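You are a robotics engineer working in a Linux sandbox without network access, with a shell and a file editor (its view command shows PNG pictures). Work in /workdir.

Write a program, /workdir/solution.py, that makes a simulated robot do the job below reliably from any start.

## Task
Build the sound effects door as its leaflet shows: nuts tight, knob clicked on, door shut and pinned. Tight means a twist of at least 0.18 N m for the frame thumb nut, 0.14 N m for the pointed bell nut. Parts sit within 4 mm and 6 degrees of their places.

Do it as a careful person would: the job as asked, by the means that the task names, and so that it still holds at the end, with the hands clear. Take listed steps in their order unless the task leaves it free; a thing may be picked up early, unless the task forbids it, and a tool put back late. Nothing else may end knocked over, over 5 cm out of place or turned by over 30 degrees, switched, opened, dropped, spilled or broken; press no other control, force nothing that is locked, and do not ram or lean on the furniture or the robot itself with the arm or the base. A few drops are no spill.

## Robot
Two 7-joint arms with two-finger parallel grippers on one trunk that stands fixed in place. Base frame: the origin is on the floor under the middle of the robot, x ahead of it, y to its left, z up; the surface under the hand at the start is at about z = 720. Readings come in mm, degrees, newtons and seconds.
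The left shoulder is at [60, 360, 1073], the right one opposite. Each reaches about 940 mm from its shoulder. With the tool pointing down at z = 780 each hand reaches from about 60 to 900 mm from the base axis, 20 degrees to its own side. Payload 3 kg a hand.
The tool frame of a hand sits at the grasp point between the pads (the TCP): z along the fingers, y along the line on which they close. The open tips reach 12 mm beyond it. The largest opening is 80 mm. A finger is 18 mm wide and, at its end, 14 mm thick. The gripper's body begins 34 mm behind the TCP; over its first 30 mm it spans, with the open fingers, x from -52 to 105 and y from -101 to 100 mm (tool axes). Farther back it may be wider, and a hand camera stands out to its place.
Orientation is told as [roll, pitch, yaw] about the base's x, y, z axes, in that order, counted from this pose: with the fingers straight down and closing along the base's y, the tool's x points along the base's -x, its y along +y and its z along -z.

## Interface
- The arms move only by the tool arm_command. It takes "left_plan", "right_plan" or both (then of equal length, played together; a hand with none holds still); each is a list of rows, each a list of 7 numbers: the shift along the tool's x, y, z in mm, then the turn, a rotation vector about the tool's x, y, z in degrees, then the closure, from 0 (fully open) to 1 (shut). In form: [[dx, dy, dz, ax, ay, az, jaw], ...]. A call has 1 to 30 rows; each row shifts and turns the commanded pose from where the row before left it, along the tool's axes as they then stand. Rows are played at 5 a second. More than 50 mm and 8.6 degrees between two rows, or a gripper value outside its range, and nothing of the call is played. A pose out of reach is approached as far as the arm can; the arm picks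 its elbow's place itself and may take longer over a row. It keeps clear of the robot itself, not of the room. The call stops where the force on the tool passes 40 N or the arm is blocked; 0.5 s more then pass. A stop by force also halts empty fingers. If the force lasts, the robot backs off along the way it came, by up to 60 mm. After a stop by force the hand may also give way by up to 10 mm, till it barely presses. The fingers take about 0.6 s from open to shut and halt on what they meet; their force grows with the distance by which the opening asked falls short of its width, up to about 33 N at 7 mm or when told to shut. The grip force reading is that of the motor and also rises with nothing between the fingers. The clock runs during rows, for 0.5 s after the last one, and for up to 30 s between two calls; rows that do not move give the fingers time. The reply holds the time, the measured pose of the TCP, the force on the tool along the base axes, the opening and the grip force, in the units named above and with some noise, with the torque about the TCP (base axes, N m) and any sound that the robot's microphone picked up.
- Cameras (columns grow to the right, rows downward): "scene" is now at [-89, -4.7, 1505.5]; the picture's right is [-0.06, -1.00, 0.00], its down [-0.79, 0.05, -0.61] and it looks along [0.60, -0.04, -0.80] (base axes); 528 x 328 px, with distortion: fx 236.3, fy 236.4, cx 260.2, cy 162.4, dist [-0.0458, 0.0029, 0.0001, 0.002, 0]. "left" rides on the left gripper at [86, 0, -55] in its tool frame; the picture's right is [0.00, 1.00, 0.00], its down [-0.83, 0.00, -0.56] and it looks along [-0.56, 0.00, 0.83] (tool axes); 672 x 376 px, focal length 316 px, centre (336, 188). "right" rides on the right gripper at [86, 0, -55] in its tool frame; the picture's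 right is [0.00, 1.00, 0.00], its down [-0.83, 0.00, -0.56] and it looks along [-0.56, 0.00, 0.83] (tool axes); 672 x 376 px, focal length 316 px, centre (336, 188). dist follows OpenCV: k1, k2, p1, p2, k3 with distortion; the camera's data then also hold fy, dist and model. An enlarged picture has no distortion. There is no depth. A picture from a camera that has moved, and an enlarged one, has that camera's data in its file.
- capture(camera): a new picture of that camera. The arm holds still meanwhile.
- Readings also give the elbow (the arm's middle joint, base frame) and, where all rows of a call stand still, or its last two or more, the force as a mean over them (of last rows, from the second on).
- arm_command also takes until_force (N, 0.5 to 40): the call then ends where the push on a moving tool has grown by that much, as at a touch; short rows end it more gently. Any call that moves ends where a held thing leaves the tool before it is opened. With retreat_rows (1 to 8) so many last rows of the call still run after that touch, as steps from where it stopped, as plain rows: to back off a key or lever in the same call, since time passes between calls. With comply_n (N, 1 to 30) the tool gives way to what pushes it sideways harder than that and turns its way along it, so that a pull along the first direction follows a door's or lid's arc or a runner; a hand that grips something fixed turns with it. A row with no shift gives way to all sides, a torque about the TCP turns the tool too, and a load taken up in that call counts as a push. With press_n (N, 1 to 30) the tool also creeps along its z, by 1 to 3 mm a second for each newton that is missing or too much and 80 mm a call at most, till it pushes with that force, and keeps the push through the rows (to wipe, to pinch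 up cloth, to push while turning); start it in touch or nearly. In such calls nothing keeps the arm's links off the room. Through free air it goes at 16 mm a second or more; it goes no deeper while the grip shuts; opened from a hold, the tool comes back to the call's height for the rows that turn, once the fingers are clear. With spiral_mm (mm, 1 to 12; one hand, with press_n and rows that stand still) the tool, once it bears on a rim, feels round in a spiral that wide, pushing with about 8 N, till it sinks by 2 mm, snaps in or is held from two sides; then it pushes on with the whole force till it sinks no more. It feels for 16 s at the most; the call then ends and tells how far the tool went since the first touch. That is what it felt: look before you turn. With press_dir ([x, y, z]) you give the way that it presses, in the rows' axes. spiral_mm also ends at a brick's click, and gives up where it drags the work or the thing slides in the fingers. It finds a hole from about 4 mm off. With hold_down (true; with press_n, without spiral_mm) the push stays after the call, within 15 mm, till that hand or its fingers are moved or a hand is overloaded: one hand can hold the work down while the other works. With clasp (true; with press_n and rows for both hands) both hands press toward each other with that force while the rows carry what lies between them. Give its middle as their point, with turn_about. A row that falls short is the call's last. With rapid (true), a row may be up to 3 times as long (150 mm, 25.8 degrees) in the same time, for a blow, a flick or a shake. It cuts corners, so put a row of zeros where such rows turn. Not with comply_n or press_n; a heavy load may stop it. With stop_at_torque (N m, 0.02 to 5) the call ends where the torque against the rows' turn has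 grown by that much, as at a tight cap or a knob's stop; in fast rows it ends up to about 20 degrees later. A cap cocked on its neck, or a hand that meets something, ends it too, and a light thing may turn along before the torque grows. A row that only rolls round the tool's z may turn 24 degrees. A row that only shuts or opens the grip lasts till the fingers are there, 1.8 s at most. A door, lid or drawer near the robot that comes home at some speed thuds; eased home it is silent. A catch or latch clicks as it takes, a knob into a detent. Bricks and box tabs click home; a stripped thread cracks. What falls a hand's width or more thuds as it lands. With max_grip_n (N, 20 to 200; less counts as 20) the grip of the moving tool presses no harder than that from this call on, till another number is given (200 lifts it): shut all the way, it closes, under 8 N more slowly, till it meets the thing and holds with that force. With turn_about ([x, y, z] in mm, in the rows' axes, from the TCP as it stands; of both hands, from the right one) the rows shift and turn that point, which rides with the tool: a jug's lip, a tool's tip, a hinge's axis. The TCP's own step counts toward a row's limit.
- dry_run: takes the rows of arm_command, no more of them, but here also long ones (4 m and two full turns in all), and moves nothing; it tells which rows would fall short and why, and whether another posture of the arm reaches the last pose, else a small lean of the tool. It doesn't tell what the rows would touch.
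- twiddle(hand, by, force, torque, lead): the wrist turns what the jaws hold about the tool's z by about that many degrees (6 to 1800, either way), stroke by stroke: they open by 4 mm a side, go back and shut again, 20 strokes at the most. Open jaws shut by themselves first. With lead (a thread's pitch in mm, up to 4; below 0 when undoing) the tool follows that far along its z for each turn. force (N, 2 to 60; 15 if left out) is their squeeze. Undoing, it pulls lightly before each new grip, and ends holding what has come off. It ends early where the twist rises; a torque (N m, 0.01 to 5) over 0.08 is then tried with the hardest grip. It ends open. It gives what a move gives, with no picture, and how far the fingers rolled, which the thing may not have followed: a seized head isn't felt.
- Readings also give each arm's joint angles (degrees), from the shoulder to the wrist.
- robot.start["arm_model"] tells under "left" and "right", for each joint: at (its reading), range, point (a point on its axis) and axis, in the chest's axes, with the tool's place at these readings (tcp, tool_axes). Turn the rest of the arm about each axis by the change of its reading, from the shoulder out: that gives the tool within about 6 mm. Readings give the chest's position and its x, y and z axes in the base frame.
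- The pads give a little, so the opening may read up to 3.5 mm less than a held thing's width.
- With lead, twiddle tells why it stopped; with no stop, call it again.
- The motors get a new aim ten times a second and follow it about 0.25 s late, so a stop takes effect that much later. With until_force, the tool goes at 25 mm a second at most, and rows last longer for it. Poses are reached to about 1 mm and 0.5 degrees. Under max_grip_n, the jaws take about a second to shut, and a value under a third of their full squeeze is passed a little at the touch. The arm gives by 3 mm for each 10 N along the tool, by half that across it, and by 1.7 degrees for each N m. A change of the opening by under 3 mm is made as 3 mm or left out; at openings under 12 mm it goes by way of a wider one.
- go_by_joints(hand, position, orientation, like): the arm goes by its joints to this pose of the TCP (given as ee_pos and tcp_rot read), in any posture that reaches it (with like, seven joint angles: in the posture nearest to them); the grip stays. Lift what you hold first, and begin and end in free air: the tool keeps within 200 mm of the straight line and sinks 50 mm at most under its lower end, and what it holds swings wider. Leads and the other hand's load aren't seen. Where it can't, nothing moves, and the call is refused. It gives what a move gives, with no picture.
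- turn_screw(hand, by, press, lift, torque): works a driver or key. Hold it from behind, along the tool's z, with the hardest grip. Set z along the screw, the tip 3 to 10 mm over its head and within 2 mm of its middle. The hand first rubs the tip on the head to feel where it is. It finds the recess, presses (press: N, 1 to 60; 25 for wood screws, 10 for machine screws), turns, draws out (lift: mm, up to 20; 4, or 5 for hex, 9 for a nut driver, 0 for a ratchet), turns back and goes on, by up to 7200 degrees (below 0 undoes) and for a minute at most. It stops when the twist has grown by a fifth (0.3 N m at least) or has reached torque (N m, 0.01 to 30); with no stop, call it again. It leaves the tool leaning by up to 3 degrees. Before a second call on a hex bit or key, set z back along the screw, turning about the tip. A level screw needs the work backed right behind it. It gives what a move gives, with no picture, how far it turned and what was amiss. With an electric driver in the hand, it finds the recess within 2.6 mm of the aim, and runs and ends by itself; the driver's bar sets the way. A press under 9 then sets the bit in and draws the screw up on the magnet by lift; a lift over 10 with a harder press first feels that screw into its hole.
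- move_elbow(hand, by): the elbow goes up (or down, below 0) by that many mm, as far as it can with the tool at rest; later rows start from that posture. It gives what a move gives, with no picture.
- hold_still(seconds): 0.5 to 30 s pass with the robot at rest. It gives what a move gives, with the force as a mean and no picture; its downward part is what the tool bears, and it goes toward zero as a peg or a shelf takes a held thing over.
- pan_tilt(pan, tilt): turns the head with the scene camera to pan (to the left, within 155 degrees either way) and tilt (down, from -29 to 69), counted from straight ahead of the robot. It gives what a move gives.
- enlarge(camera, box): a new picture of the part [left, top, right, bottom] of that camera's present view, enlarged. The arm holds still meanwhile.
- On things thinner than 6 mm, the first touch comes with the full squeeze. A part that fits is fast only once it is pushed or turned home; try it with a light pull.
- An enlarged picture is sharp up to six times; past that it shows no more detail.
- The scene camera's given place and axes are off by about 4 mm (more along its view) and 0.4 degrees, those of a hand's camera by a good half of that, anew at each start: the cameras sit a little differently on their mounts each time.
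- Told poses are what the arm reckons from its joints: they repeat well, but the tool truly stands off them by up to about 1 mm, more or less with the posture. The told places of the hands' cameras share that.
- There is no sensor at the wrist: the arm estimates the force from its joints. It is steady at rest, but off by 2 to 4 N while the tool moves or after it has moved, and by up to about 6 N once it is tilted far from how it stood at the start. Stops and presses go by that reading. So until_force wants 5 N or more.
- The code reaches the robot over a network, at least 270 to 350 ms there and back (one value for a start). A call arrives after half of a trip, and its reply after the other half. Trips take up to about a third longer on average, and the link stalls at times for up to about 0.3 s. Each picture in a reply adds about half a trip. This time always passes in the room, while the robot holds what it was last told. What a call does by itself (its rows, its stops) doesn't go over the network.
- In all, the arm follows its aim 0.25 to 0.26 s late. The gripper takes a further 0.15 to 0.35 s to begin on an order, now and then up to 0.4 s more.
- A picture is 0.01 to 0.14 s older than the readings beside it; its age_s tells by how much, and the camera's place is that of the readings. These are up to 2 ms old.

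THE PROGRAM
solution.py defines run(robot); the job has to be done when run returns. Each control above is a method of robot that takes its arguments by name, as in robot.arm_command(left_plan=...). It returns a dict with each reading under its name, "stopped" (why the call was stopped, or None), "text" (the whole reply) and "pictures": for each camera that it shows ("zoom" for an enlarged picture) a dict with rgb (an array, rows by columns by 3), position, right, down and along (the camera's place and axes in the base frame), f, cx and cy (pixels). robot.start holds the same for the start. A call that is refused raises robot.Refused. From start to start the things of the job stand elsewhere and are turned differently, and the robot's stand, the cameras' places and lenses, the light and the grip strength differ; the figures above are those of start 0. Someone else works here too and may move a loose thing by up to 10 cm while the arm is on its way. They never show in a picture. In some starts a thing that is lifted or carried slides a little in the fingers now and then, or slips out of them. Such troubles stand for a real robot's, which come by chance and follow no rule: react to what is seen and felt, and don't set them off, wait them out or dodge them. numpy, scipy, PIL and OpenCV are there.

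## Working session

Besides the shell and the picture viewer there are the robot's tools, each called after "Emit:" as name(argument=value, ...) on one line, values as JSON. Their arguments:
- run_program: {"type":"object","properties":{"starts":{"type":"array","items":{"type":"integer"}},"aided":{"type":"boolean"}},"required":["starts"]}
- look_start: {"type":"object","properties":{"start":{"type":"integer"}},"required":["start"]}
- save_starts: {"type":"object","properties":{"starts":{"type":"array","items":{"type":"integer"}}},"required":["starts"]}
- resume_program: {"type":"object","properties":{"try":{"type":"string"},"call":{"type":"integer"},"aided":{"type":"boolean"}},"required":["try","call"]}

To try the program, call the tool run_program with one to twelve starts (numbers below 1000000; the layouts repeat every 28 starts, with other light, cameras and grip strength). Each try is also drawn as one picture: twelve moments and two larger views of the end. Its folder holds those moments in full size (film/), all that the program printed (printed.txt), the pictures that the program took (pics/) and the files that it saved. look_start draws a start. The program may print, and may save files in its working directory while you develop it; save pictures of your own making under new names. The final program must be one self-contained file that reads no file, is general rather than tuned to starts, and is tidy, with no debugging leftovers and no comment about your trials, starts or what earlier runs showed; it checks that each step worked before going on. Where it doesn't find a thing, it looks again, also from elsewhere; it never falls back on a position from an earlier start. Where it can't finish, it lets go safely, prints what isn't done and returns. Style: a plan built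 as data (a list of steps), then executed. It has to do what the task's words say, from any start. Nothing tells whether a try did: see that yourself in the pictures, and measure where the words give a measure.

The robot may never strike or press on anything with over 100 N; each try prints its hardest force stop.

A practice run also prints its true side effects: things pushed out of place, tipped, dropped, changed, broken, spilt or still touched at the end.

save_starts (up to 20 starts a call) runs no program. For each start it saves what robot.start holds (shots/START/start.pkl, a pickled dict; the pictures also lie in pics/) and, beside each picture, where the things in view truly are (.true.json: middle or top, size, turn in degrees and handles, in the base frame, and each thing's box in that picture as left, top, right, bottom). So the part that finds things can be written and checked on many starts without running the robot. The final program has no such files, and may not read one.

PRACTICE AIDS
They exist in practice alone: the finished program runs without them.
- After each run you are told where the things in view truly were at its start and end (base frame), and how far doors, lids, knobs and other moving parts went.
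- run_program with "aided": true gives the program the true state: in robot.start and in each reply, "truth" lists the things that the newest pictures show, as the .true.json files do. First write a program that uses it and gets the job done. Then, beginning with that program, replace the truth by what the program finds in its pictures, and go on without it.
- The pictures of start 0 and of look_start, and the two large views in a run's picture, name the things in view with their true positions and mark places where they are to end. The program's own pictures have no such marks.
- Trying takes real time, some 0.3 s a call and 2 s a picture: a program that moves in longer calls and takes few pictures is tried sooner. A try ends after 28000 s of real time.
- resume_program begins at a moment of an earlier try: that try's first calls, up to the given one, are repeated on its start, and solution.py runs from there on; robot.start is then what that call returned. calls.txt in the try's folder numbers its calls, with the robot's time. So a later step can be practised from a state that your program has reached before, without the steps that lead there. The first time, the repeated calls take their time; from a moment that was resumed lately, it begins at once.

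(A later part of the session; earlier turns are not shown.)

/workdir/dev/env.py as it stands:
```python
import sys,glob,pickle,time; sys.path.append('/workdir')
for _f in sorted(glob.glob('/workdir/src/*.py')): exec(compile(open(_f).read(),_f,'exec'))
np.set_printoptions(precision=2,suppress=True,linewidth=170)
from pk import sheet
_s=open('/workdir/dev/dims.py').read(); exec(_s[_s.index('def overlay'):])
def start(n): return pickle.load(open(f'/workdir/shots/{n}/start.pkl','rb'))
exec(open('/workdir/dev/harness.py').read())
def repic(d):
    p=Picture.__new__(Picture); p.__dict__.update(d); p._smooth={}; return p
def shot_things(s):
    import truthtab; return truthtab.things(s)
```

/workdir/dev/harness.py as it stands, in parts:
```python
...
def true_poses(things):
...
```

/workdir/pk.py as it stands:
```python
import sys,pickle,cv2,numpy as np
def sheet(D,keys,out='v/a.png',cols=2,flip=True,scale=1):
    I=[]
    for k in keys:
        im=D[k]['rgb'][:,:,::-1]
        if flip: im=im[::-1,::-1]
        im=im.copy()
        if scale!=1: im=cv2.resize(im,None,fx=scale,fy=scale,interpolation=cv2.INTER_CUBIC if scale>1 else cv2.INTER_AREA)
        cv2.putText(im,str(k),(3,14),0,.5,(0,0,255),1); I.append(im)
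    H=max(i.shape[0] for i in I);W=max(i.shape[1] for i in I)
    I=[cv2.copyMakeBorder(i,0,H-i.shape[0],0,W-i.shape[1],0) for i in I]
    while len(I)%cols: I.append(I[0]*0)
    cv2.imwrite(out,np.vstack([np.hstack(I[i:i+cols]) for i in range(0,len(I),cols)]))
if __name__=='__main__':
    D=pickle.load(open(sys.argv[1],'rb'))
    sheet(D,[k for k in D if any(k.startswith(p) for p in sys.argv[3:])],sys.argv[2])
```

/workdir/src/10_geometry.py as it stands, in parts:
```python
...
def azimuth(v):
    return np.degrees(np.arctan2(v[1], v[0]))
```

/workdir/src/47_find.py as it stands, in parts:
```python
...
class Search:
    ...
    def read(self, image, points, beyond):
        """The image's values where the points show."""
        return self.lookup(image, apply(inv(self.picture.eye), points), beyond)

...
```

```bash
cd /workdir; cat src/77* src/80*
```

```text
# ---------------------------------------------------------------- finding the kit

LARGE = ("plinth", "door", "hinge post", "latch post", "lintel")
SMALL = ("first nut", "second nut", "bell nut", "pin", "knob", "dome")
LIKELY, CONFIRMED, SURE = 0.5, 0.62, 0.8
SCENE_ERROR = (4, 4, 5, 0.4, 0.4, 0.4)


def sightings(cell, search, thing, rests, middle, radius):
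    apart = {"plinth": cell.built(), "door": [thing, cell["door rest"]]}.get(thing.kind, [thing])
    others = [other for other in cell.known() if other not in apart and not cell.holder(other)]
    return search.find(thing, rests, middle, radius, others, cell.table)


def relocate(cell, thing, pose, rest):
    cell.move(thing, pose)
    thing.rest = rest
    if thing.kind == "door" and rest is LAID_OUT["door"]:
        cell["door rest"].pose = thing.spot()


def hand_view(cell, point, distance, elevation):
    """A picture of a point by the nearest empty hand that can see it, or None."""
    sides = itertools.product(range(0, 360, 30), (elevation, elevation - 15, elevation - 30))
    eyes = [aim(point, side, lowered, distance) for side, lowered in sides]
    solids = [solid for thing in cell.known() for solid in thing.solids()]
    sights = [(point + 35 * unit(eye[:3, 3] - point))[None] for eye in eyes]
    costs = [1 + eye[2, 2] + 3 * hidden(sight, eye[:3, 3], solids)[0] + CHANCE.uniform(0, 0.2)
             for eye, sight in zip(eyes, sights)]
    for arm in sorted(cell.arms, key=lambda arm: np.linalg.norm(arm.shoulder - point)):
        posture, _ = viewpoint(cell, arm, eyes, costs, arm.other.berth(arm.other.parked))
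        if posture is not None and not arm.load:
            arm.other.park()
            arm.set_opening(80)
            arm.travel(posture)
            return arm.capture()
    return None


def views(cell, near):
    """Pictures in which to search, each with a circle: first round a place, then farther and from elsewhere."""
    overview = cell.overview()
    yield overview, near, 200
    yield hand_view(cell, near, 400, 85), near, 300
    yield overview, near, 800
    for aside in (40, -40):
        yield cell.overview(aside), 700 * heading(cell.pan + aside), 500
    places = ground(near, 620, 280)
    for place in sorted(places[cell.table.margin(places) > 0], key=lambda place: np.linalg.norm(place - near)):
        yield hand_view(cell, place, 420, 70), place, 300


def confirm(cell, thing, pose, rest, rests):
    """Whether a close look finds the thing about where it seemed to be."""
    points = apply(pose, thing.skin)
    middle, size = points.mean(axis=0), np.ptp(points, axis=0).max()
    with supposing(cell):
        relocate(cell, thing, pose, rest)
        picture = hand_view(cell, middle, 190 + size / 2, 65)
    if picture is None:
        return False
    score, pose, rest = sightings(cell, Search(picture), thing, rests, middle, 25 + size / 5)[0]
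    if score > CONFIRMED:
        relocate(cell, thing, pose, rest)
        cell.table.clear_round(thing.points())
    return score > CONFIRMED


def locate(cell, thing, near):
    """Finds a thing that is not where it was thought to be, beginning near a place."""
    rests, tried = [LAID_OUT[thing.kind]], [np.full(3, np.inf)]
    for picture, middle, radius in views(cell, near * (1, 1, 0) + TABLE_Z * Z):
        for score, pose, rest in sightings(cell, Search(picture), thing, rests, middle, radius)[:3] if picture else ():
            if score > LIKELY and np.linalg.norm(tried - pose[:3, 3], axis=1).min() > 15:
                tried.append(pose[:3, 3])
                if confirm(cell, thing, pose, rest, rests):
                    return
    raise Trouble(f"the {thing.name} is not found")


def calibrate(cell, arm):
    """Finds how a hand's camera sits on its mount, from the hand's fingers and two views of the plinth."""
    plinth, mount = cell["plinth"], Unknown(np.eye(4), (3, 3, 3, 0.3, 0.3, 0.3))
    chain, views, earlier = cell.chain(plinth, {}, arm.side), [], []
    arm.other.park()
    arm.set_opening(80)
    for _ in range(2):
        eyes = [aim(plinth.pose[:3, 3], side, 60, 260) for side in range(0, 360, 30)]
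        costs = [sum(2 * max(eye[:2, 2] @ other[:2, 2], 0) / 0.25 for other in earlier) for eye in eyes]
        posture, _ = viewpoint(cell, arm, eyes, costs, arm.other.berth())
        if posture is None:
            raise Trouble(f"the {arm.side} hand cannot see the plinth")
        arm.travel(posture)
        picture = arm.capture()
        earlier.append(picture.eye)
        error = Unknown(np.eye(4), np.divide(STANCE_ERROR, 2))
        views.append((picture, [picture.stance, error, LENS, mount], picture.blockers, [(plinth.shape, chain)]))
    for side in (46, -46):
        for finger in cell.enlarge(picture, apply(picture.stance, (0, side, 3)), 30):
            views.append((finger, [LENS, mount], [], [(open_fingers(), [np.eye(4)])]))
    fit(views[2:], [], reaches=(5, 3, 1.5, 0.7))
    fit(views, [], reaches=(5, 2.5, 1.2, 0.7))
    arm.lens, plinth.pose = LENS @ mount.pose, chain_pose(chain)


def trim_scene_camera(cell, picture, plinth_spread):
    """Finds how the scene camera sits on its mount, and measures the things on the table anew."""
    things, error = cell.loose(), Unknown(np.eye(4), SCENE_ERROR)
    error.pose = picture.lens
    spreads = [plinth_spread if thing is cell["plinth"] else 12 for thing in things]
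    chains = [[Unknown(thing.spot(), (spread, spread, 0.3, 0.1, 0.1, spread / 4)), thing.rest]
              for thing, spread in zip(things, spreads)]
    items = [(thing.shape, chain) for thing, chain in zip(things, chains)]
    fit([(picture, [picture.stance, error], picture.blockers, [])], items, reaches=(8, 4, 2, 1.2))
    for thing, chain in zip(things, chains):
        thing.pose = chain_pose(chain)
    cell.scene_lens = picture.lens = error.pose
    picture.eye = picture.stance @ picture.lens


def survey(cell):
    """Finds everything that the head sees, and returns the parts that a hand should look at."""
    search = Search(cell.overview())
    cell.table, doubtful = Table(search), []
    for name in LARGE + ("leaflet", "pin block") + SMALL:
        thing, plinth = cell[name], cell["plinth"].pose
        middle = search.middle if plinth is None else plinth[:3, 3]
        score, thing.pose, _ = sightings(cell, search, thing, [thing.rest], middle, 480)[0]
        if name in SMALL or name in LARGE and score < SURE:
            doubtful.append(thing)
        if score < LIKELY - 0.05:
            thing.pose = None
        elif name in LARGE:
            trim_scene_camera(cell, search.picture, 12)
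        if name == "lintel" and cell["door"].pose is not None:
            cell["door rest"].pose = cell["door"].spot()
    return doubtful


def find_kit(cell):
    """Finds all parts, and how the three cameras sit."""
    doubtful = survey(cell)
    for thing in [cell["plinth"]] + [thing for thing in doubtful if thing is not cell["plinth"]]:
        if thing.pose is None or not confirm(cell, thing, thing.pose, thing.rest, [thing.rest]):
            thing.pose = None
            locate(cell, thing, 600 * heading(cell.pan))
        if thing is cell["plinth"]:
            for arm in sorted(cell.arms, key=lambda arm: np.linalg.norm(arm.pose[:3, 3] - thing.pose[:3, 3])):
                calibrate(cell, arm)
    search = Search(cell.overview())
    trim_scene_camera(cell, search.picture, 0.5)
    cell.table.note_clutter(search, [solid for thing in cell.known() for solid in thing.solids()])


# ---------------------------------------------------------------- handling parts


def look_at(cell, arm, part):
    """Measures a part with a hand's camera, and tells whether it is where it was thought to be."""
    picture = arm.capture()
    closer = cell.enlarge(picture, part.points().mean(axis=0), 80) if part.kind in ROUND else []
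    return not cell.measure([picture] + closer, [part])


def close_on(arm, part, grip, spin=np.eye(4)):
    tool = part.pose @ spin @ grip.tool
    arm.glide(tool @ shift(0, 0, -25))
    stopped = arm.line(tool, 4, until_force=7)["stopped"]
    if not stopped:
        arm.set_opening(0)
    if stopped or not grip.width - 5 < arm.opening < grip.width + 2:
        grip.cost += 1
        let_go(arm, grip)
        raise Trouble(f"the {arm.side} hand has not got the {part.name}")
    arm.load, arm.grip, arm.in_hand = part, grip, inv(grip.tool)


def let_go(arm, grip):
    arm.load = None
    arm.set_opening(grip.opening)
    arm.glide(arm.pose @ shift(0, 0, -STAND_OFF), 10)


def check_hold(cell, arm):
    if not look_at(cell, arm, arm.load):
        raise Trouble(f"the {arm.load.name} is not seen in the {arm.side} hand")


def check_place(cell, arm, part):
    if not look_at(cell, arm, part):
        part.lose()
        raise Trouble(f"the {part.name} is not where it was")


def pick_up(cell, part, stand):
    arm = stand.arm
    arm.other.park()
    arm.set_opening(stand.grip.opening)
    arm.travel(stand.postures[0])
    part.spin(stand.symmetry)
    check_place(cell, arm, part)
    close_on(arm, part, stand.grip)
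    arm.glide(shift(0, 0, LIFT) @ arm.pose, 8)
    check_hold(cell, arm)


def hand_over(cell, part, giver, taker, postures):
    giving, taking, spin = postures
    taker.arm.park()
    giver.arm.travel(giving[1])
    check_hold(cell, giver.arm)
    taker.arm.set_opening(taker.grip.opening)
    taker.arm.travel(taking[0])
    if not look_at(cell, taker.arm, part):
        raise Trouble(f"the {taker.arm.side} hand does not see the {part.name}")
    close_on(taker.arm, part, taker.grip, spin)
    let_go(giver.arm, giver.grip)
    part.spin(spin)
    giver.arm.park()
    check_hold(cell, taker.arm)


def fetch(cell, part, way):
    """Brings a part into the last hand of a way, and returns that stand."""
    if not cell.holder(part):
        pick_up(cell, part, way.stands[0])
    for giver, taker, postures in zip(way.stands, way.stands[1:], way.meetings):
        hand_over(cell, part, giver, taker, postures)
    return way.stands[-1]


def set_down(cell, part, stand, pose):
    arm, ground = stand.arm, pose @ inv(part.rest)
    arm.other.park()
    arm.travel(stand.postures[2])
    check_hold(cell, arm)
    tool = pose @ stand.symmetry @ inv(arm.in_hand)
    arm.glide(shift(0, 0, 8) @ tool)
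    if not arm.line(shift(0, 0, -5) @ tool, 1.5, until_force=5)["stopped"]:
        raise Trouble(f"the {part.name} meets no table")
    part.pose, part.rest = pose @ stand.symmetry, inv(ground) @ pose @ stand.symmetry
    let_go(arm, stand.grip)
    check_place(cell, arm, part)


def move_to_better_spot(cell, step):
    part = cell[step.part]
    way, pose = way_to_better_spot(cell, step)
    if not way:
        raise Trouble(f"no way is found to bring the {part.name} within reach")
    set_down(cell, part, fetch(cell, part, way), pose)


# ---------------------------------------------------------------- fitting parts


class Fitting:
    """The work on one step, once a hand holds its part."""

    def __init__(self, cell, step, stand):
        self.cell, self.step, self.stand, self.planned_seat = cell, step, stand, step.seat(cell)
        self.arm, self.part = stand.arm, cell[step.part]

    def tool(self, height, aside=(0, 0, 0)):
        """The tool's pose with the part so high over its seat."""
        over = shift(np.add(aside, height * Z))
        return self.step.seat(self.cell) @ over @ self.stand.symmetry @ inv(self.arm.in_hand)

    def height(self):
        return apply(inv(self.step.seat(self.cell)), self.part.pose[:3, 3])[2]

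    def pictures(self, arm, closely=True):
        picture = arm.capture()
        marks = apply(self.part.pose, self.step.marks) if closely else ()
        return [picture] + [closer for mark in marks for closer in self.cell.enlarge(picture, mark, 75)]

    def measure(self, pictures):
        """Measures the part and all that is built."""
        things = [self.part] + [thing for thing in self.cell.built() if thing is not self.part]
        unseen = self.cell.measure(pictures, things, needed=[self.part, self.cell[self.step.host]])
        if unseen:
            raise Trouble(f"the {unseen[0].name} is not where it should be")

    def look(self, closely=True):
        self.measure(self.pictures(self.arm, closely) + self.pictures(self.arm.other, closely))

    def hover(self, posts):
        """Brings the part to just over its place and measures it there."""
        watcher = self.arm.other
        watcher.park()
        self.arm.travel(self.stand.postures[0])
        watcher.travel(posts[-1])
        self.look(closely=False)
        self.arm.glide(self.tool(self.step.depth + HOVER, self.step.lead_in))
        self.arm.glide(self.tool(self.step.depth + HOVER), 8)
        pictures = self.pictures(self.arm)
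        for posture in posts[::-1]:
            watcher.travel(posture)
            pictures += self.pictures(watcher)
        self.measure(pictures)

    def enter(self, down_to, force):
        self.arm.glide(self.tool(self.step.depth + 3), 3)
        return self.arm.line(self.tool(down_to), 2, until_force=force)

    def release(self):
        self.part.fitted_by = self.step
        let_go(self.arm, self.stand.grip)

    def lower(self):
        self.enter(self.step.drop or -2.5, 12)
        if self.height() > self.step.drop + 2.5:
            raise Trouble(f"the {self.part.name} does not go in")
        self.release()
        self.part.pose = self.step.seat(self.cell) @ self.stand.symmetry

    def hang(self):
        self.enter(-2, 12)
        if self.height() > 2.5:
            raise Trouble("the door does not go onto its pintles")
        self.arm.line(door_seat(self.cell, self.cell.ajar - NEARLY_SHUT) @ inv(self.arm.in_hand), 2)
        self.release()

    def click(self):
        """Squeezes the knob home between its hand and the other hand's fingertips behind the door."""
        worker, backer, seat, postures = self.arm, self.arm.other, self.step.seat(self.cell), self.stand.backing
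        push, moved = -seat[:3, 2], seat @ inv(self.planned_seat)
        backer.set_opening(0)
        backer.travel(postures[0])
        backer.glide(shift(-8.5 * push) @ moved @ backer.tool(postures[1]), 5)
        self.enter(2, 8)
        if self.height() > 5:
            raise Trouble("the knob does not go onto its spindle")
        aims, before = {arm: arm.pose[:3, 3] for arm in (worker, backer)}, worker.reading("ft_force")
        moves, heard = {worker: 1.2 * push, backer: -1.0 * push}, None
        while not heard and (before - worker.reading("ft_force")) @ push < 34 and self.height() > -10:
            heard = self.cell.nudge(moves).get("heard")
            aims = {arm: aims[arm] + moves[arm] for arm in aims}
        self.cell.nudge({arm: ((arm.pose[:3, 3] - aims[arm]) @ push + 3 * (arm is backer)) * push for arm in aims}, 3)
        backer.glide(backer.tool(postures[0]))
        if not heard:
            raise Trouble("the knob does not click")
        self.release()

    def bolt(self):
        """Sets the pin into the hasp, leads the hasp over the latch and lets the pin drop through both."""
        self.enter(PIN_SHANK - 6.5, 8)
        if self.height() > PIN_SHANK - 4.5:
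            raise Trouble("the pin does not go into the hasp")
        self.cell.move(self.cell["door"], door_seat(self.cell, 0))
        latch = apply(self.cell["latch post"].pose, LATCH_EYE)
        aside = apply(inv(self.step.seat(self.cell)), latch) * (1, 1, 0)
        self.arm.line(self.tool(PIN_SHANK - 7.5, aside), 1.5, until_force=8)
        self.arm.line(self.tool(self.step.drop, aside), 2, until_force=8)
        if self.height() > self.step.drop + 2:
            raise Trouble("the pin does not go into the latch")
        self.release()
        self.part.pose = self.step.seat(self.cell) @ self.stand.symmetry

    def screw(self):
        """Sets a nut on its stud, takes it anew along the stud's axis and turns it tight."""
        arm, grip = self.arm, self.stand.grip
        self.enter(2, 6)
        height = self.height()
        if height > self.step.depth - 2.5:
            raise Trouble(f"the {self.part.name} does not go onto its stud")
        self.part.fitted_by, arm.load = self.step, None
        arm.set_opening(grip.opening)
        arm.glide(self.step.seat(self.cell) @ shift(0, 0, height + 1) @ self.stand.symmetry @ grip.tool, 3)
        arm.other.park()
        tight = twiddle_tight(arm, self.step.torque)
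        self.release()
        self.part.pose = self.step.seat(self.cell) @ self.stand.symmetry
        if not tight:
            raise Trouble(f"the {self.part.name} does not get tight")

    def carry_out(self, posts):
        self.hover(posts)
        try:
            self.step.drive(self)
        except Trouble:
            if self.arm.load:
                self.arm.line(self.tool(self.step.depth + HOVER), 3)
            raise


def twiddle_tight(arm, torque):
    """Turns a nut till its twist is well over the given torque, and tells whether that came about."""
    for margin in (1.4, 1.4, 1.4, 1.4, 1.2):
        reply = arm.cell.call("twiddle", hand=arm.side, by=1080, torque=margin * torque, lead=1.0)
        arm.jaw = 1 - arm.opening / 80
        if reply["stopped"]:
            return "torque asked for" in reply["stopped"]
    return False
```

```bash
cd /workdir; cat src/85* src/90* src/95*; cat dev/harness.py; cat dev/fake.py
```

```text
# ---------------------------------------------------------------- the actions of the plan


def bring_within_reach(cell, step):
    """Moves a part to a better spot now if it could not be fitted well from where it lies."""
    with foreseeing(cell, step):
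        handy = way_to_fit(cell, step).cost < GOOD_ENOUGH
    if not handy or cell.holder(cell[step.part]):
        move_to_better_spot(cell, step)


def look_over(cell, part):
    """Pictures of a part from wherever a hand sees it well."""
    middle = part.points().mean(axis=0)
    picture = hand_view(cell, middle, 280, 50)
    if picture is None:
        raise Trouble(f"no hand can see the {part.name}")
    return [picture] + cell.enlarge(picture, middle, 140)


def inspect(cell, step, pictures):
    """Checks that a part sits in its place."""
    part = cell[step.part]
    if cell.measure(pictures, [part] + [thing for thing in cell.built() if thing is not part], needed=[part]):
        raise Trouble(f"the {part.name} is not seen in its place")
    error = inv(step.seat(cell)) @ part.pose
    if np.linalg.norm(apply(error, step.pivot) - step.pivot) > 3 or angle_between(error[:3, 2], Z) > 5:
        part.fitted_by, part.rest = None, inv(on_table(*part.pose[:2, 3], 0)) @ part.pose
        raise Trouble(f"the {part.name} is not home")


def fit_part(cell, step):
    part = cell[step.part]
    if part.fitted_by:
        return inspect(cell, step, look_over(cell, part))
    way, posts = watched_way(cell, step)
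    if not way:
        move_to_better_spot(cell, step)
        way, posts = watched_way(cell, step)
    if not way:
        raise Trouble(f"no way is found to fit the {part.name}")
    fitting = Fitting(cell, step, way.stands[-1])
    fetch(cell, part, way)
    fitting.carry_out(posts)
    inspect(cell, step, fitting.pictures(fitting.arm) + fitting.pictures(fitting.arm.other, not step.torque))
    fitting.arm.other.park()


def door_ajar(cell):
    return -azimuth((inv(cell["hinge post"].pose) @ cell["door"].pose)[:2, 0])


def shut_door(cell, step):
    """Takes an open door by its top and swings it to."""
    door = cell["door"]
    if door_ajar(cell) < NEARLY_SHUT + 2:
        return
    stand = min(swings(cell, door_ajar(cell)), key=lambda stand: stand.cost, default=None)
    if not stand:
        raise Trouble("no hand can shut the door")
    arm = stand.arm
    arm.other.park()
    arm.set_opening(stand.grip.opening)
    arm.travel(stand.postures[0])
    if cell.measure([arm.capture()], cell.built(), needed=[door]):
        raise Trouble("the door is not where it was")
    close_on(arm, door, stand.grip)
    start, ajar = arm.pose, door_ajar(cell)
    try:
        arm.expect_free(arm.play([door_seat(cell, angle) @ inv(door_seat(cell, ajar)) @ start
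                                  for angle in np.linspace(ajar, 0.5, int(ajar / 2) + 2)[1:]]))
    finally:
        let_go(arm, stand.grip)
    if cell.measure([arm.capture()], cell.built(), needed=[door]) or door_ajar(cell) > NEARLY_SHUT + 2:
        raise Trouble("the door is not shut")


# ---------------------------------------------------------------- the plan


@dataclass(eq=False)
class Step:
    """One step of the leaflet. A part that is fitted goes in along its own -z."""
    title: str
    part: str
    host: str                       # what it is fitted to
    seat: object                    # its pose at the end of the step, as a function of the cell
    depth: float = 0                # how far it goes in from the first contact
    marks: tuple = ((0, 0, 0),)     # its points that make that contact
    drive: object = Fitting.lower   # how it is taken home
    action: object = fit_part
    tilt: float = 120               # how far the tool may lean from the part's axis
    lead_in: tuple = (0, 0, 35)     # from where it comes to hover over its seat
    backed: float = 0               # how far behind its seat the other hand takes the push
    torque: float = 0               # the twist (N m) from which it is tight
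    drop: float = 0                 # how far short of its seat it may be let go
    pivot: tuple = (0, 0, 0)        # round which point it has play once it is in
    play: tuple = (0.5, 0.5, 1.5, 1, 1, 0.01)


def on(host, pose):
    return lambda cell: cell[host].pose @ pose


def door_seat(cell, ajar=NEARLY_SHUT):
    return cell["hinge post"].pose @ shift(PINTLE) @ turn(Z, -ajar) @ shift(-KNUCKLE)


def lintel_seat(cell):
    left, right = (apply(cell[post].pose, POST_HEIGHT * Z) for post in ("hinge post", "latch post"))
    return shift((left + right) / 2) @ turn(Z, azimuth(right - left))


def post_step(post, x):
    return Step(f"stand the {post} in its socket", post, "plinth", on("plinth", shift(x, SOCKET_Y, 0)),
                TENON_LENGTH, ((0, 0, -TENON_LENGTH),), play=(0.3, 0.3, 1.5, 0.7, 0.7, 1))


def nut_step(nut, post):
    return Step(f"tighten a thumb nut on the {post}", nut, post, on(post, shift(0, 0, POST_HEIGHT + LINTEL_HEIGHT)),
                STUD_TOP - POST_HEIGHT - LINTEL_HEIGHT, drive=Fitting.screw, tilt=0, torque=0.18)


HINGED = {"pivot": KNUCKLE, "play": (0.4, 0.4, 1.5, 0.4, 0.4, 4)}
PLAN = [
    post_step("hinge post", -SOCKET_X),
    post_step("latch post", SOCKET_X),
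    Step("hang the door", "door", "hinge post", lambda cell: door_seat(cell, cell.ajar),
         20.2, (KNUCKLE, KNUCKLE + HINGE_SPACING * Z), Fitting.hang, lead_in=(0, -50, 0), **HINGED),
    Step("click the knob on", "knob", "door", on("door", SPINDLE), 9.3, drive=Fitting.click, tilt=60, backed=DOOR_BACK),
    Step("shut the door", "door", "hinge post", door_seat, drive=None, action=shut_door, **HINGED),
    Step("pin the door", "pin", "door", on("door", shift(HASP_EYE - PIN_SHANK * Z)), PIN_SHANK, drive=Fitting.bolt,
         tilt=90, lead_in=(0, 0, 20), drop=9, pivot=(0, 0, PIN_SHANK), play=(0.5, 0.5, 1.5, 3, 3, 0.01)),
    Step("lay the lintel on the posts", "lintel", "plinth", lintel_seat, STUD_TOP - POST_HEIGHT,
         ((-SOCKET_X, 0, 0), (SOCKET_X, 0, 0)), tilt=20, play=(1, 1, 1.5, 0.5, 0.5, 0.5)),
    nut_step("first nut", "hinge post"),
    nut_step("second nut", "latch post"),
    Step("put the dome on", "dome", "lintel", on("lintel", shift(0, 0, DOME_SEAT)), BELL_STUD_TOP - DOME_SEAT, tilt=45),
    Step("tighten the bell nut", "bell nut", "lintel", on("lintel", shift(0, 0, DOME_SEAT + DOME_HEIGHT)),
         BELL_STUD_TOP - DOME_SEAT - DOME_HEIGHT, drive=Fitting.screw, tilt=0, torque=0.14),
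]


# ---------------------------------------------------------------- carrying out the plan

TRIES = 6


def feel_hands(cell):
    """Notes what has slipped out of a hand."""
    for arm in cell.arms:
        if arm.load:
            arm.play([arm.pose] * 5)
            if arm.opening < 1.5:
                arm.load.lose()
                arm.load = None


def recover(cell, part):
    """Takes the hands away after trouble, and finds the frame and the part again."""
    feel_hands(cell)
    plinth = cell["plinth"]
    if cell.measure([cell.overview()], cell.built(), needed=[plinth]):
        locate(cell, plinth, plinth.pose[:3, 3])
    if part.pose is None:
        locate(cell, part, part.last_seen)


def persist(cell, action, step):
    for attempt in range(TRIES):
        try:
            if attempt:
                recover(cell, cell[step.part])
            return action(cell, step)
        except Trouble as trouble:
            print(f"Trouble with the step '{step.title}': {trouble}.")
    raise Trouble(f"the step '{step.title}' is given up")


def run(robot):
    cell = Cell(robot)
    try:
        find_kit(cell)
        choose_ajar(cell)
        for step in PLAN:
            if step.action is fit_part:
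                persist(cell, bring_within_reach, step)
        for step in PLAN:
            persist(cell, step.action, step)
            cell.done.append(step)
    except Trouble as trouble:
        print(f"Stopping: {trouble}.")
    cell.park()
    left = [step.title for step in PLAN[len(cell.done):]]
    print(f"Not done: {'; '.join(left)}." if left else "The door is built, shut and pinned.")


# ======== development harness
import pickle, time, zlib, base64, os, traceback, builtins
np.set_printoptions(precision=2,suppress=True,linewidth=170)
RESUME=None
LOG=[]; HEAD=[]
def log(*a): LOG.append(' '.join(map(str,a)))
def head(*a): log(*a); HEAD.append(' '.join(map(str,a)))
class Logged:
    def __init__(s,robot,n=0):
        s._r=robot; s.start=robot.start; s.Refused=robot.Refused; s.log=[]; s.n=n; s.truth={}; s.clock=0; s.note(robot.start)
    def note(s,r):
        s.clock=r.get('clock',s.clock)
        if r.get('truth'): s.last_truth=r['truth']
        for t in r.get('truth') or []:
            k=t['name']
            if k=='frame thumb nut':
                s.nuts=[q for q in getattr(s,'nuts',[]) if np.linalg.norm(np.subtract(q['centre'],t['centre']))>20]+[t]
            s.truth[k]=t
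    def __getattr__(s,n):
        if n in('nuts','last_truth'): raise AttributeError(n)
        def f(**kw):
            s.n+=1
            try: r=getattr(s._r,n)(**kw)
            except s._r.Refused as e:
                head(f'  [{s.n}] REFUSED {n}: {e}'); raise
            s.log.append((s.n,n,kw,{k:v for k,v in r.items() if k not in('pictures',)})); s.note(r)
            extra=[l for l in r.get('text','').split('\n') if not l.startswith(('left_','right_','clock','chest','head pan','left joints allow','right joints allow'))]
            if n not in('capture','enlarge') and (extra or r.get('stopped') or 'until_force' in kw):
                h='left' if 'left_plan' in kw or kw.get('hand')=='left' else 'right'
                if extra or r.get('stopped') or np.linalg.norm(r[h+'_ft_force'])>5: log(f'  [{s.n}] {n} {h} F={r[h+"_ft_force"]} z={r[h+"_ee_pos"][2]} w={r[h+"_grip_width"]} stopped={(r.get("stopped") or "").replace("the force on the tool changed by as much as until_force asks","TOUCH")[:110]}',*[e for e in extra if str(r.get('stopped')) not in e])
            return r
        return f
TRUE={'door plinth':'plinth','hinge post':'hinge post','latch post':'latch post','small door':'door','lintel':'lintel','bell dome':'dome','locking pin':'pin','china door knob':'knob','frame thumb nut':'nut','pointed bell nut':'bell nut','slotted door rest':'door rest','door leaflet':'leaflet','pin block':'pin block'}
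def true_poses(things):
    out={}
    for t in things:
        n=TRUE.get(t['name'])
        if n is None: continue
        x,y,z=t['centre']; T=shift(x,y,720)@turn(Z,t['yaw'])
        if n=='nut': n='second nut' if 'first nut' in out else 'first nut'
        if n=='door': T=T@shift(-2.2,11,0)
        out[n]=T@LAID_OUT['thumb nut' if n.endswith('t nut') or n.endswith('d nut') else n]
    return out
def hull_bare(cell):
    from scipy.spatial import Delaunay
    D=Delaunay(np.vstack([t.points()[::10,:2] for t in cell.known()]))
    cell.table=Table.__new__(Table); cell.table.clutter=np.zeros((0,3)); cell.table.margin=lambda p:np.where(D.find_simplex(p[...,:2])>=0,100,0)
def wtxt(w): return '>'.join(f'{s.arm.side[0]}{s.grip.tilt:.0f}'+(f'@{s.grip.tool[2,3]:.0f}' if s.grip.tool[2,3]>40 or s.grip.tool[2,3]<0 else '') for s in (w.stands if w.meetings else w.stands[:1]))+f' {w.cost:.1f}'
THING_KEYS=('shape','skin','symmetries','fitted_by')
def get_state(c):
    return dict(things={n:({k:v for k,v in t.__dict__.items() if k not in THING_KEYS},t.fitted_by and PLAN.index(t.fitted_by)) for n,t in c.things.items()},
                arms=[(a.jaw,a.lens,a.load and a.load.name,a.in_hand,a.grip and a.grip.tool) for a in c.arms],
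                readings={k:v for k,v in c.readings.items() if k not in('pictures','truth','text')},n=c.robot.n,
                table=c.table and (c.table.clutter,c.table.margins),
                extra={k:v for k,v in c.__dict__.items() if k not in('robot','readings','arms','things','table','done')},ndone=len(c.done))
def set_state(c,S):
    for n,(d,k) in S['things'].items(): c[n].__dict__.update(d); c[n].fitted_by=None if k is None else PLAN[k]
    for a,(j,l,n,h,g) in zip(c.arms,S['arms']):
        a.jaw,a.lens,a.load,a.in_hand=j,l,n and c[n],h
        if n: a.grip=min(grips_for(c[n].kind),key=lambda q:np.abs(q.tool-g).sum())
    if S['table']:
        t=c.table=Table.__new__(Table); t.clutter,t.margins=S['table']
        x,y=np.indices(t.CELLS)*t.CELL+t.CORNER[:,None,None]; t.grid=np.dstack([x,y,0*x+TABLE_Z])
    c.__dict__.update(S.get('extra',{})); c.done=PLAN[:S.get('ndone',0)]
def pack(p):
    d={k:v for k,v in p.__dict__.items() if k not in('_smooth','rgb') and not k.startswith('_')}; d['jpg']=cv2.imencode('.jpg',np.uint8(p.rgb),[1,97,cv2.IMWRITE_JPEG_SAMPLING_FACTOR,cv2.IMWRITE_JPEG_SAMPLING_FACTOR_444])[1]; return d
def unpack(d):
    p=Picture.__new__(Picture); p.__dict__.update(d); p.rgb=cv2.imdecode(d['jpg'],1); p._smooth={}; return p
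def fmt(d): return '['+' '.join('%.1f'%x for x in d)+']'
MEAS=[]; STATES={}; FINDS=[]; CELL=[]
def wrap(owner,name):
    def deco(f):
        old=owner[name] if isinstance(owner,dict) else getattr(owner,name)
        new=lambda *a,**k:f(old,*a,**k)
        owner.__setitem__(name,new) if isinstance(owner,dict) else setattr(owner,name,new)
    return deco
def truth_of(c,name):
    k={v:k for k,v in TRUE.items()}.get(name)
    ts=[c.robot.truth[k]] if k in c.robot.truth else getattr(c.robot,'nuts',[])[-2:] if not k else []
    return ' '.join(f"{t['centre']} yaw {t['yaw']} tilt {t.get('tilt')}" for t in ts)
def instrument():
    g=globals(); last={}; packed={}
    @wrap(Cell,'attempt')
    def _(old,c,*a,**k):
        r=old(c,*a,**k); last['all'].append(r[1]); return r
    @wrap(Cell,'measure')
    def _(old,c,pictures,things,*a,**k):
        S=get_state(c); before=[t.pose for t in things]; hb=[c.holder(t) and c.holder(t).in_hand for t in things]; last['all']=[]
        r=old(c,pictures,things,*a,**k); sh=max(last['all'],key=sum)
        MEAS.append(dict(state=S,after=get_state(c),pictures=[pack(p) for p in pictures],things=[t.name for t in things],shares=sh))
        msg=[]
        for t,b,h,s in zip(things,before,hb,sh):
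            d=twist(c.holder(t).in_hand@inv(h)) if h is not None else twist(inv(b)@t.pose)
            if t is things[0] or s<.7 or np.abs(d).max()>1.5 and t.name in('plinth','door'):
                msg.append(f'{t.name}{"*" if h is not None else ""} {s:.2f}'+(' '+fmt(d) if np.abs(d).max()>.95 else ''))
        log(f'  [{c.robot.n}] m{len(MEAS)-1} {pictures[0].camera[0]}{len(pictures)}',' | '.join(msg),'UNSEEN' if r else '')
        return r
    @wrap(g,'sightings')
    def _(old,c,search,t,rests,middle,radius):
        S=get_state(c); r=old(c,search,t,rests,middle,radius); p=search.picture
        if id(p) not in packed: packed[id(p)]=(p,pack(p))
        FINDS.append(dict(state=S,pic=packed[id(p)][1],lens=p.lens,thing=t.name,rests=rests,middle=middle,radius=radius,found=r[:4],truth=getattr(c.robot,'last_truth',None)))
        o=[s for s,P,_ in r if P is not None and (gap(P,r[0][1])[0]>10 or t.kind in('plinth','door','pin') and angle_between(P[:3,0]+P[:3,2],r[0][1][:3,0]+r[0][1][:3,2])>20)]
        log(f'  [{c.robot.n}] f{len(FINDS)-1} {p.camera} {t.name} {r[0][0]:.2f}/{max(o,default=0):.2f}',r[0][1] is not None and fmt(apply(r[0][1],t.skin).mean(axis=0)),truth_of(c,t.name)); return r
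    @wrap(g,'fetch')
    def _(old,c,part,way): log(f'  fetch {part.name} {wtxt(way)}'); return old(c,part,way)
    @wrap(Arm,'travel')
    def _(old,a,goal,*x,**k):
        old(a,goal,*x,**k); cl=a.cell.room().clearance(a.link_solids(a.joints),60)[0]
        if cl<25: log('  links clear',cl.round(),'dev',(a.joints-goal).round())
    @wrap(Fitting,'enter')
    def _(old,f,*a):
        r=old(f,*a); log('  height %.1f'%f.height()); return r
    @wrap(g,'persist')
    def _(old,c,action,st):
        label=action.__name__.split('_')[0]+' '+st.part
        if RESUME and label in RESUME_DONE: return
        mark(c,label); first=[RESUME and RESUME_STATE.pop('recover',0)]
        def act(c,st):
            if first.pop() if first else 0: raise Trouble('resumed')
            return action(c,st)
        old(c,act,st); DONE.append(label)
        if action is fit_part: log('  seat error',fmt(twist(inv(st.seat(c))@c[st.part].pose)),truth_of(c,st.part))
    @wrap(g,'recover')
    def _(old,c,*a):
        mark(c,f'recover {c.robot.n}'); return old(c,*a)
    @wrap(g,'find_kit')
    def _(old,c):
        CELL.append(c)
        if RESUME: set_state(c,RESUME_STATE); c.done=[]; g['choose_ajar']=lambda c:0; return
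        old(c); log('lenses',*[fmt(twist(inv(LENS)@a.lens)) for a in c.arms],fmt(twist(c.scene_lens)),'clutter',len(c.table.clutter))
    g['print']=lambda *a:head(f'[{CELL[0].robot.n}]',*a)
DONE=[]
def mark(c,label):
    STATES[label]={**get_state(c),'done':list(DONE)}
    if not label.startswith('bring'): log(f'== {label} call {c.robot.n} t={c.robot.clock:.0f} cpu={time.process_time():.0f}')
real_run=run
def run(robot):
    global RESUME_STATE,RESUME_DONE
    instrument(); r=Logged(robot)
    if RESUME:
        S=RESUME_STATE=pickle.loads(zlib.decompress(base64.b64decode(RESUME))); RESUME_DONE=S['done']; DONE.extend(S['done']); r.n=S['n']
        r.start={**S['readings'],**robot.start,'arm_model':S['readings']['arm_model'],'pictures':{'scene':S['scene']}}
    try: real_run(r)
    except Exception: head(traceback.format_exc(-3))
    finally:
        if CELL: mark(CELL[0],'end')
        sc=dict(r.start['pictures']['scene']); sc['rgb']=np.zeros_like(sc['rgb'])
        pickle.dump(dict(meas=MEAS,states=STATES,log=r.log,finds=FINDS,scene=sc),open('dev.pkl','wb'))
        open('log.txt','w').write('\n'.join(LOG)+'\n'); builtins.print('\n'.join(h[:150] for h in HEAD[-6:]))
# python3 dev/fake.py 0 1 2 : kinematic dry run with perfect sight
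exec(open('/workdir/dev/lib.py').read())
import inspect as _insp, os
def callers(): 
    f=sys._getframe(); out={}
    while f: out.setdefault(f.f_code.co_name,f.f_locals); f=f.f_back
    return out
class Kin:
    class Refused(Exception): pass
    def __init__(s,n):
        s.start=start(n); s.n=0; s.clock=0; s.R={k:v for k,v in s.start.items() if k not in('pictures','truth')}; s.notes=[]
    def put(s,a,j):
        T=a.tool(j); s.R[a.side+'_ee_pos']=T[:3,3]; s.R[a.side+'_tcp_rot']=told_angles(T); s.R[a.side+'_joint angles']=a.to_reading(j)
    def reply(s,**k): s.n+=1; return {**s.R,'stopped':None,**k}
    def arm_command(s,**kw):
        C=callers(); out={}
        for a in s.cell.arms:
            rows=kw.get(a.side+'_plan')
            if not rows: continue
            T,j=a.pose,a.joints; js=[]
            for r in rows:
                T=T@from_twist(np.array(r[:6])); j2,ok=a.solve(T[None],j[None],10,0.03)
                if not ok[0]: j2,ok=a.solve(T[None],j2,40,0)
                j=j2[0]; js.append(j)
            if gap(a.tool(j),T)[0]>3: out['stopped']='out of reach %.0f'%gap(a.tool(j),T)[0]
            if 'travel' in C:
                cl=s.cell.room(a.other.solids(a.other.joints)).clearance(a.link_solids(np.array(js)),30).min()
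                if cl<8: s.notes.append(f'links {cl:.0f}')
            s.put(a,j); s.R[a.side+'_ee_pos']=T[:3,3]; s.R[a.side+'_tcp_rot']=told_angles(T); jaw=rows[-1][6]
            s.R[a.side+'_grip_width']=80*(1-jaw) if jaw<1 else C['close_on']['grip'].width-1 if 'close_on' in C else a.opening if a.load else 0
        if 'set_down' in C and 'until_force' in kw: out['stopped']='touch'
        if 'nudge' in C: out['heard']='snap'
        return s.reply(**out)
    def go_by_joints(s,hand,like,**k):
        a=[a for a in s.cell.arms if a.side==hand][0]; s.put(a,a.from_reading(like)); return s.reply()
    def twiddle(s,hand,**k):
        s.R[hand+'_grip_width']=34; return s.reply(stopped='torque asked for')
Arm.capture=lambda a:None
Cell.enlarge=lambda *a:[]
Cell.measure=lambda *a,**k:[]
Cell.overview=lambda c,*a:c.park()
def inspect(c,st,p): c[st.part].pose=st.seat(c)
STORED={}
for d in sorted(glob.glob('/workdir/runs/*/dev.pkl')):
    if int(d.split('/')[-2][:3])>=25: STORED[int(d.split('start')[1].split('/')[0])%28]=d
def find_kit(c):
    c.robot.cell=c; globals()['TRIES']=2; n=c.robot.layout; hull=True
    for name,T in true_poses(shot_things(n)).items(): c[name].pose=T
    f=f'/workdir/dev/tables/{n}.pkl'
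    if os.path.exists(f):
        S=pickle.load(open(f,'rb')); keep={k:t.pose for k,t in c.things.items()}; set_state(c,{**S,'arms':[(0.,LENS,None,None,None)]*2})
        for k,t in c.things.items():
            t.rest=LAID_OUT[t.kind]; t.fitted_by=None
            if keep[k] is not None: t.pose=keep[k]
    else: hull_bare(c)
    if JIT:
        rng=np.random.default_rng(JIT+n)
        for t in c.known():
            if t.name not in('door','door rest'): t.pose=on_table(*(t.spot()[:2,3]+rng.normal(0,1.5,2)),azimuth(t.spot()[:3,0])+rng.normal(0,.5))@t.rest
    c.park()
JIT=int(os.environ.get('JIT',0))
_fetch=fetch
_choose=choose_ajar
def choose_ajar(c):
    _choose(c)
    if c.ajar>2: c.robot.notes.append(f'MO ajar {c.ajar}')
_watch=watch_posts
def watch_posts(c,st,s):
    r=_watch(c,st,s)
    if os.environ.get('ALL'): c.robot.notes.append(f'w{s.arm.side[0]}{len(r[0])} {r[1]:.1f}')
    return r
def fetch(c,part,way): c.robot.notes.append(('' if 'move_to_better_spot' not in callers() else 'MOVE ')+f'{part.name[:5]} {wtxt(way)}'); return _fetch(c,part,way)
def dry(n):
    r=Kin(n); r.layout=n; t=time.process_time(); g=globals(); g['print']=lambda *a:r.notes.append('!! '+' '.join(map(str,a)).replace('Trouble with the step ','')) if 'is built' not in a[0] else 0
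    try: real_run(r)
    except Exception: r.notes.append(traceback.format_exc(-2)[-600:].join(('Tr ','')))
    del g['print']; print(n,' | '.join(x for x in r.notes if os.environ.get('ALL') or x[:2] in('!!','Tr','MO') or '>' in x or x.startswith('links')),'%.0fs'%(time.process_time()-t),flush=True); return r
if __name__=='__main__':
    for n in map(int,sys.argv[1:]): dry(n)
```

```bash
cd /workdir; for i in $(seq 1 56); do if pgrep -f dev/fake.py >/dev/null; then sleep 10; else break; fi; done; cat /tmp/a
```

```text
2 hinge l90@75>r105@150>l90@75 2.8 | !! 'lay the lintel on the posts': the right arm finds no clear way. 48s
3 MOVE pin l90 0.3 | MOVE secon l20 0.6 37s
5 MOVE pin l90>r90 2.0 | MOVE bell  l20 1.2 48s
6 hinge l90@-17>r45@153 1.5 31s
7 MOVE pin l90 0.5 | MOVE first l20 0.7 | hinge l90@-17>r45@153 1.5 38s
8 MOVE pin r115 1.2 | !! 'tighten a thumb nut on the latch post': no way is found to bring the second nut within reach. | !! 'tighten a thumb nut on the latch post': no way is found to bring the second nut within reach. | !! Stopping: the step 'tighten a thumb nut on the latch post' is given up. | !! Not done: stand the hinge post in its socket; stand the latch post in its socket; hang the door; click the knob on; sh
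9 MOVE pin l90 1.8 34s
10 MOVE knob r20 0.3 | MOVE pin r90 1.6 | MOVE secon l0 0.2 | hinge l90@75>r45@153 1.5 44s
11 MOVE secon l0 0.3 | hinge l90@-17>r105@150>l70@76 2.7 28s
12 !! 'tighten a thumb nut on the hinge post': no way is found to bring the first nut within reach. | !! 'tighten a thumb nut on the hinge post': no way is found to bring the first nut within reach. | !! Stopping: the step 'tighten a thumb nut on the hinge post' is given up. | !! Not done: stand the hinge post in its socket; stand the latch post in its socket; hang the door; click the knob on; shut the door; pin the 
13 MOVE dome l20 0.6 | MOVE bell  l0 0.8 59s
14 MOVE pin l90 1.4 | MOVE dome l20 0.4 | hinge l90@75>r45@153 1.5 | latch l90@-17>r45@153 1.7 58s
16 MOVE knob l20 0.4 | MOVE pin l90 0.7 | hinge l90@75>r45@153 1.3 | latch r90@-17>l45@153 1.6 | pin r90>l10@45 1.9 93s
17 MOVE dome l20 0.5 | MOVE bell  l0 0.7 | latch l90@-17>r45@153 1.4 | pin r90>l10@45 2.7 50s
18 MOVE secon l35 0.9 | latch l90@-17>r45@153 1.5 53s
19 MOVE pin l90 0.4 | MOVE bell  r20 0.9 | hinge l90@-17>r105@150>l70@76 2.9 | latch l90@45>r45@153 1.5 65s
20 hinge l90@75>r45@153 1.4 | latch l90@45>r45@153 1.4 31s
21 hinge l90@75>r45@153 1.4 43s
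22 MOVE pin r90 0.7 | MOVE dome l35 1.4 | MOVE bell  l0 0.6 53s
23 !! 'pin the door': no way is found to bring the pin within reach. | !! 'pin the door': no way is found to bring the pin within reach. | !! Stopping: the step 'pin the door' is given up. | !! Not done: stand the hinge post in its socket; stand the latch post in its socket; hang the door; click the knob on; shut the door; pin the door; lay the lintel on the posts; tighten a thumb nut on the hinge post; tighten a thu
24 MOVE knob l20 0.5 | Tr Traceback (most recent call last):
  File "/workdir/src/75_choice.py", line 31, in stands
    paths = np.array([path(symmetry @ grip.tool) for grip, symmetry in cases])
                      ~~~~^^^^^^^^^^^^^^^^^^^^^^
  File "/workdir/src/75_choice.py", line 44, in <lambda>
    lambda tool: [pose @ tool @ shift(0, 0, -STAND_OFF), pose @ tool, shift(0, 0, LIFT) @ pose @ tool])
                  ~~~~~^~~~~~
ValueError: matmul: Input operand 0 does not have enough dimensions (has 0, gufunc core with signature (n?,k),(k,m?)->(n?,m?) requires 1)
 15s
25 MOVE pin l90 1.2 | hinge l90@-17>r105@150>l70@76 2.8 | latch l90@45>r45@153 1.3 45s
26 MOVE pin r90 1.0 | MOVE first l20 0.7 | hinge l90@75>r45@153 1.3 | latch l105@-18>r45@153 1.4 55s
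27 MOVE first l35 1.0 | hinge l90@75>r45@153 1.5 43s
```

```bash
cd /workdir; cat dev/lib.py; cat > /tmp/q.py <<'E'
exec(open('/workdir/dev/lib.py').read())
for n in (1,8,12,23,24):
    P=true_poses(shot_things(n))
    print(n,' '.join(f'{k}:{T[0,3]:.0f},{T[1,3]:.0f}'+(f'/{azimuth(T[:3,0]):.0f}' if k in('plinth','leaflet') else '') for k,T in P.items()))
E
python3 /tmp/q.py
```

```text
exec(open('/workdir/dev/env.py').read())
class Fake:
    def __init__(s): s.start=start(0); s.n=0
def load(run):
    return pickle.load(open(glob.glob(f'/workdir/runs/{run}*')[0]+'/dev.pkl','rb'))
def cell_at(S):
    f=Fake(); f.start={**f.start,**S['readings']}; c=Cell(f); set_state(c,S); return c
def draw(im,p,c,names,col):
    solids=[s for t in c.known() for s in t.solids()]+p.blockers
    for n in names:
        t=c[n]
        if t.pose is None: continue
        pts,_,w=t.shape.contour(apply(inv(t.pose),p.eye[:3,3])); pts=apply(t.pose,pts)
        pts=pts[~hidden(pts,p.eye[:3,3],solids)]
        for u,v in p.project(pts)[::2]:
            if 0<=u<im.shape[1]-1 and 0<=v<im.shape[0]-1: im[int(round(v)),int(round(u))]=col
def show(D,ids,out='v/a.png',cols=2,scale=1,only=None):
    I={}
    for i in ids:
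        m=D['meas'][i]; a,b=cell_at(m['state']),cell_at(m['after'])
        for k,d in enumerate(m['pictures']):
            if only and k not in only: continue
            p=unpack(d); im=p.rgb.copy(); draw(im,p,a,m['things'],(255,0,0)); draw(im,p,b,m['things'],(0,255,0)); I[f'm{i}.{k} {p.camera}']=dict(rgb=im)
    sheet(I,list(I),out,cols,True,scale)
def plot(c,extra=(),out='v/a.png',marks=()):
    sets=[(c.room().points[:-1],(0,0,0))]+[(skin(every(a.solids(j)),14),col) for a,j,col in extra]+list(marks)
    im=np.full((520,1200,3),255,np.uint8); k=.42
    if c.table and hasattr(c.table,'margins'): sets.append((c.table.grid[np.abs(c.table.margins-60)<3],(0,200,200)))
    for P,col in sets:
        for u,v in((330-k*P[:,1],510-k*P[:,0]),(700+k*P[:,0],510-k*(P[:,2]-600))):
            ok=(u>0)&(u<1199)&(v>0)&(v<519); im[v[ok].astype(int),u[ok].astype(int)]=col
    cv2.imwrite(out,im)
B,G,Rd=(255,0,0),(0,160,0),(0,0,255)
def refind(D,i):
    f=D['finds'][i]; c=cell_at(f['state']); p=unpack(f['pic']); p.lens=f['lens']; p.eye=p.stance@p.lens; S=Search(p)
    return c,S,f,sightings(c,S,c[f['thing']],f['rests'],f['middle'],f['radius'])
1 plinth:669,280/48 hinge post:683,518 latch post:404,188 door:578,3 lintel:527,159 dome:885,297 pin:543,280 knob:941,389 first nut:579,335 second nut:723,181 bell nut:356,104 door rest:578,3
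8 plinth:591,-337/-175 hinge post:746,-205 latch post:347,-180 door:424,-468 lintel:436,-226 dome:783,-458 pin:866,-479 knob:525,-228 first nut:826,-156 second nut:544,-488 bell nut:600,-159 door rest:423,-468 leaflet:629,-644/-176
12 plinth:738,28/-137 hinge post:818,238 latch post:441,-4 door:698,-216 lintel:590,-46 dome:841,-65 pin:584,108 knob:627,155 first nut:747,273 second nut:536,-169 bell nut:658,113 door rest:697,-216
23 plinth:634,101/-128 hinge post:728,229 latch post:309,-8 door:588,-143 lintel:487,-14 dome:892,169 pin:685,-97 knob:606,237 first nut:496,173 second nut:445,153 bell nut:742,28 leaflet:830,-173/-143 door rest:588,-144
24 plinth:591,208/-136 hinge post:609,440 latch post:349,109 door:531,-88 lintel:436,104 dome:616,55 knob:885,212 first nut:717,418 second nut:735,208 bell nut:481,310 door rest:530,-89 leaflet:823,-73/-140 pin block:753,152
```

```bash
cd /workdir; cat dev/env.py | head -40; ls shots | wc -l; cat > /tmp/q.py <<'E'
exec(open('/workdir/dev/lib.py').read())
import json
for n in sorted(map(int,os.listdir('shots'))):
    T=shot_things(n)
    print(n,n%28,[(t['name'][:9],t['centre'],t.get('tilt')) for t in T if 'pin' in t['name']])
E
sed -i '1a import os' /tmp/q.py; python3 /tmp/q.py | head -40
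```

```text
import sys,glob,pickle,time; sys.path.append('/workdir')
for _f in sorted(glob.glob('/workdir/src/*.py')): exec(compile(open(_f).read(),_f,'exec'))
np.set_printoptions(precision=2,suppress=True,linewidth=170)
from pk import sheet
_s=open('/workdir/dev/dims.py').read(); exec(_s[_s.index('def overlay'):])
def start(n): return pickle.load(open(f'/workdir/shots/{n}/start.pkl','rb'))
exec(open('/workdir/dev/harness.py').read())
def repic(d):
    p=Picture.__new__(Picture); p.__dict__.update(d); p._smooth={}; return p
def shot_things(s):
    import truthtab; return truthtab.things(s)
28
0 0 [('locking p', [634.0, -214.0, 727.0], 90), ('pin block', [753.0, -60.0, 735.0], 0)]
1 1 [('locking p', [523.0, 273.0, 727.0], 90)]
2 2 [('locking p', [749.0, 460.0, 727.0], 90)]
3 3 [('locking p', [723.0, 90.0, 727.0], 90)]
4 4 [('locking p', [910.0, 258.0, 727.0], 90)]
5 5 [('locking p', [739.0, 82.0, 727.0], 90)]
6 6 [('locking p', [740.0, 332.0, 727.0], 90), ('pin block', [788.0, 46.0, 735.0], 0)]
7 7 [('locking p', [719.0, -22.0, 727.0], 90), ('pin block', [788.0, 46.0, 735.0], 0)]
8 8 [('locking p', [887.0, -480.0, 727.0], 90)]
9 9 [('locking p', [820.0, 117.0, 727.0], 90), ('pin block', [788.0, 46.0, 735.0], 0)]
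10 10 [('locking p', [792.0, -34.0, 727.0], 90), ('pin block', [753.0, -60.0, 735.0], 0)]
11 11 [('locking p', [705.0, 529.0, 727.0], 90)]
12 12 [('locking p', [590.0, 88.0, 727.0], 90)]
13 13 [('locking p', [808.0, 289.0, 727.0], 90), ('pin block', [788.0, 46.0, 735.0], 0)]
14 14 [('locking p', [700.0, 19.0, 727.0], 90)]
15 15 [('locking p', [537.0, 52.0, 727.0], 90), ('pin block', [824.0, 11.0, 735.0], 0)]
16 16 [('locking p', [711.0, 399.0, 727.0], 90), ('pin block', [788.0, 117.0, 735.0], 0)]
17 17 [('locking p', [686.0, -117.0, 727.0], 90)]
18 18 [('locking p', [452.0, 160.0, 727.0], 90)]
19 19 [('locking p', [702.0, -11.0, 727.0], 90)]
20 20 [('locking p', [534.0, 163.0, 727.0], 90), ('pin block', [788.0, -25.0, 735.0], 0)]
21 21 [('locking p', [587.0, 351.0, 727.0], 90)]
22 22 [('locking p', [753.0, -18.0, 727.0], 90), ('pin block', [788.0, 46.0, 735.0], 0)]
23 23 [('locking p', [670.0, -83.0, 727.0], 90)]
24 24 [('pin block', [753.0, 152.0, 735.0], 0)]
25 25 [('locking p', [761.0, 57.0, 727.0], 90), ('pin block', [788.0, 117.0, 735.0], 0)]
26 26 [('locking p', [563.0, -191.0, 727.0], 90), ('pin block', [753.0, -60.0, 735.0], 0)]
27 27 [('locking p', [736.0, 184.0, 727.0], 90), ('pin block', [824.0, 81.0, 735.0], 0)]
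```

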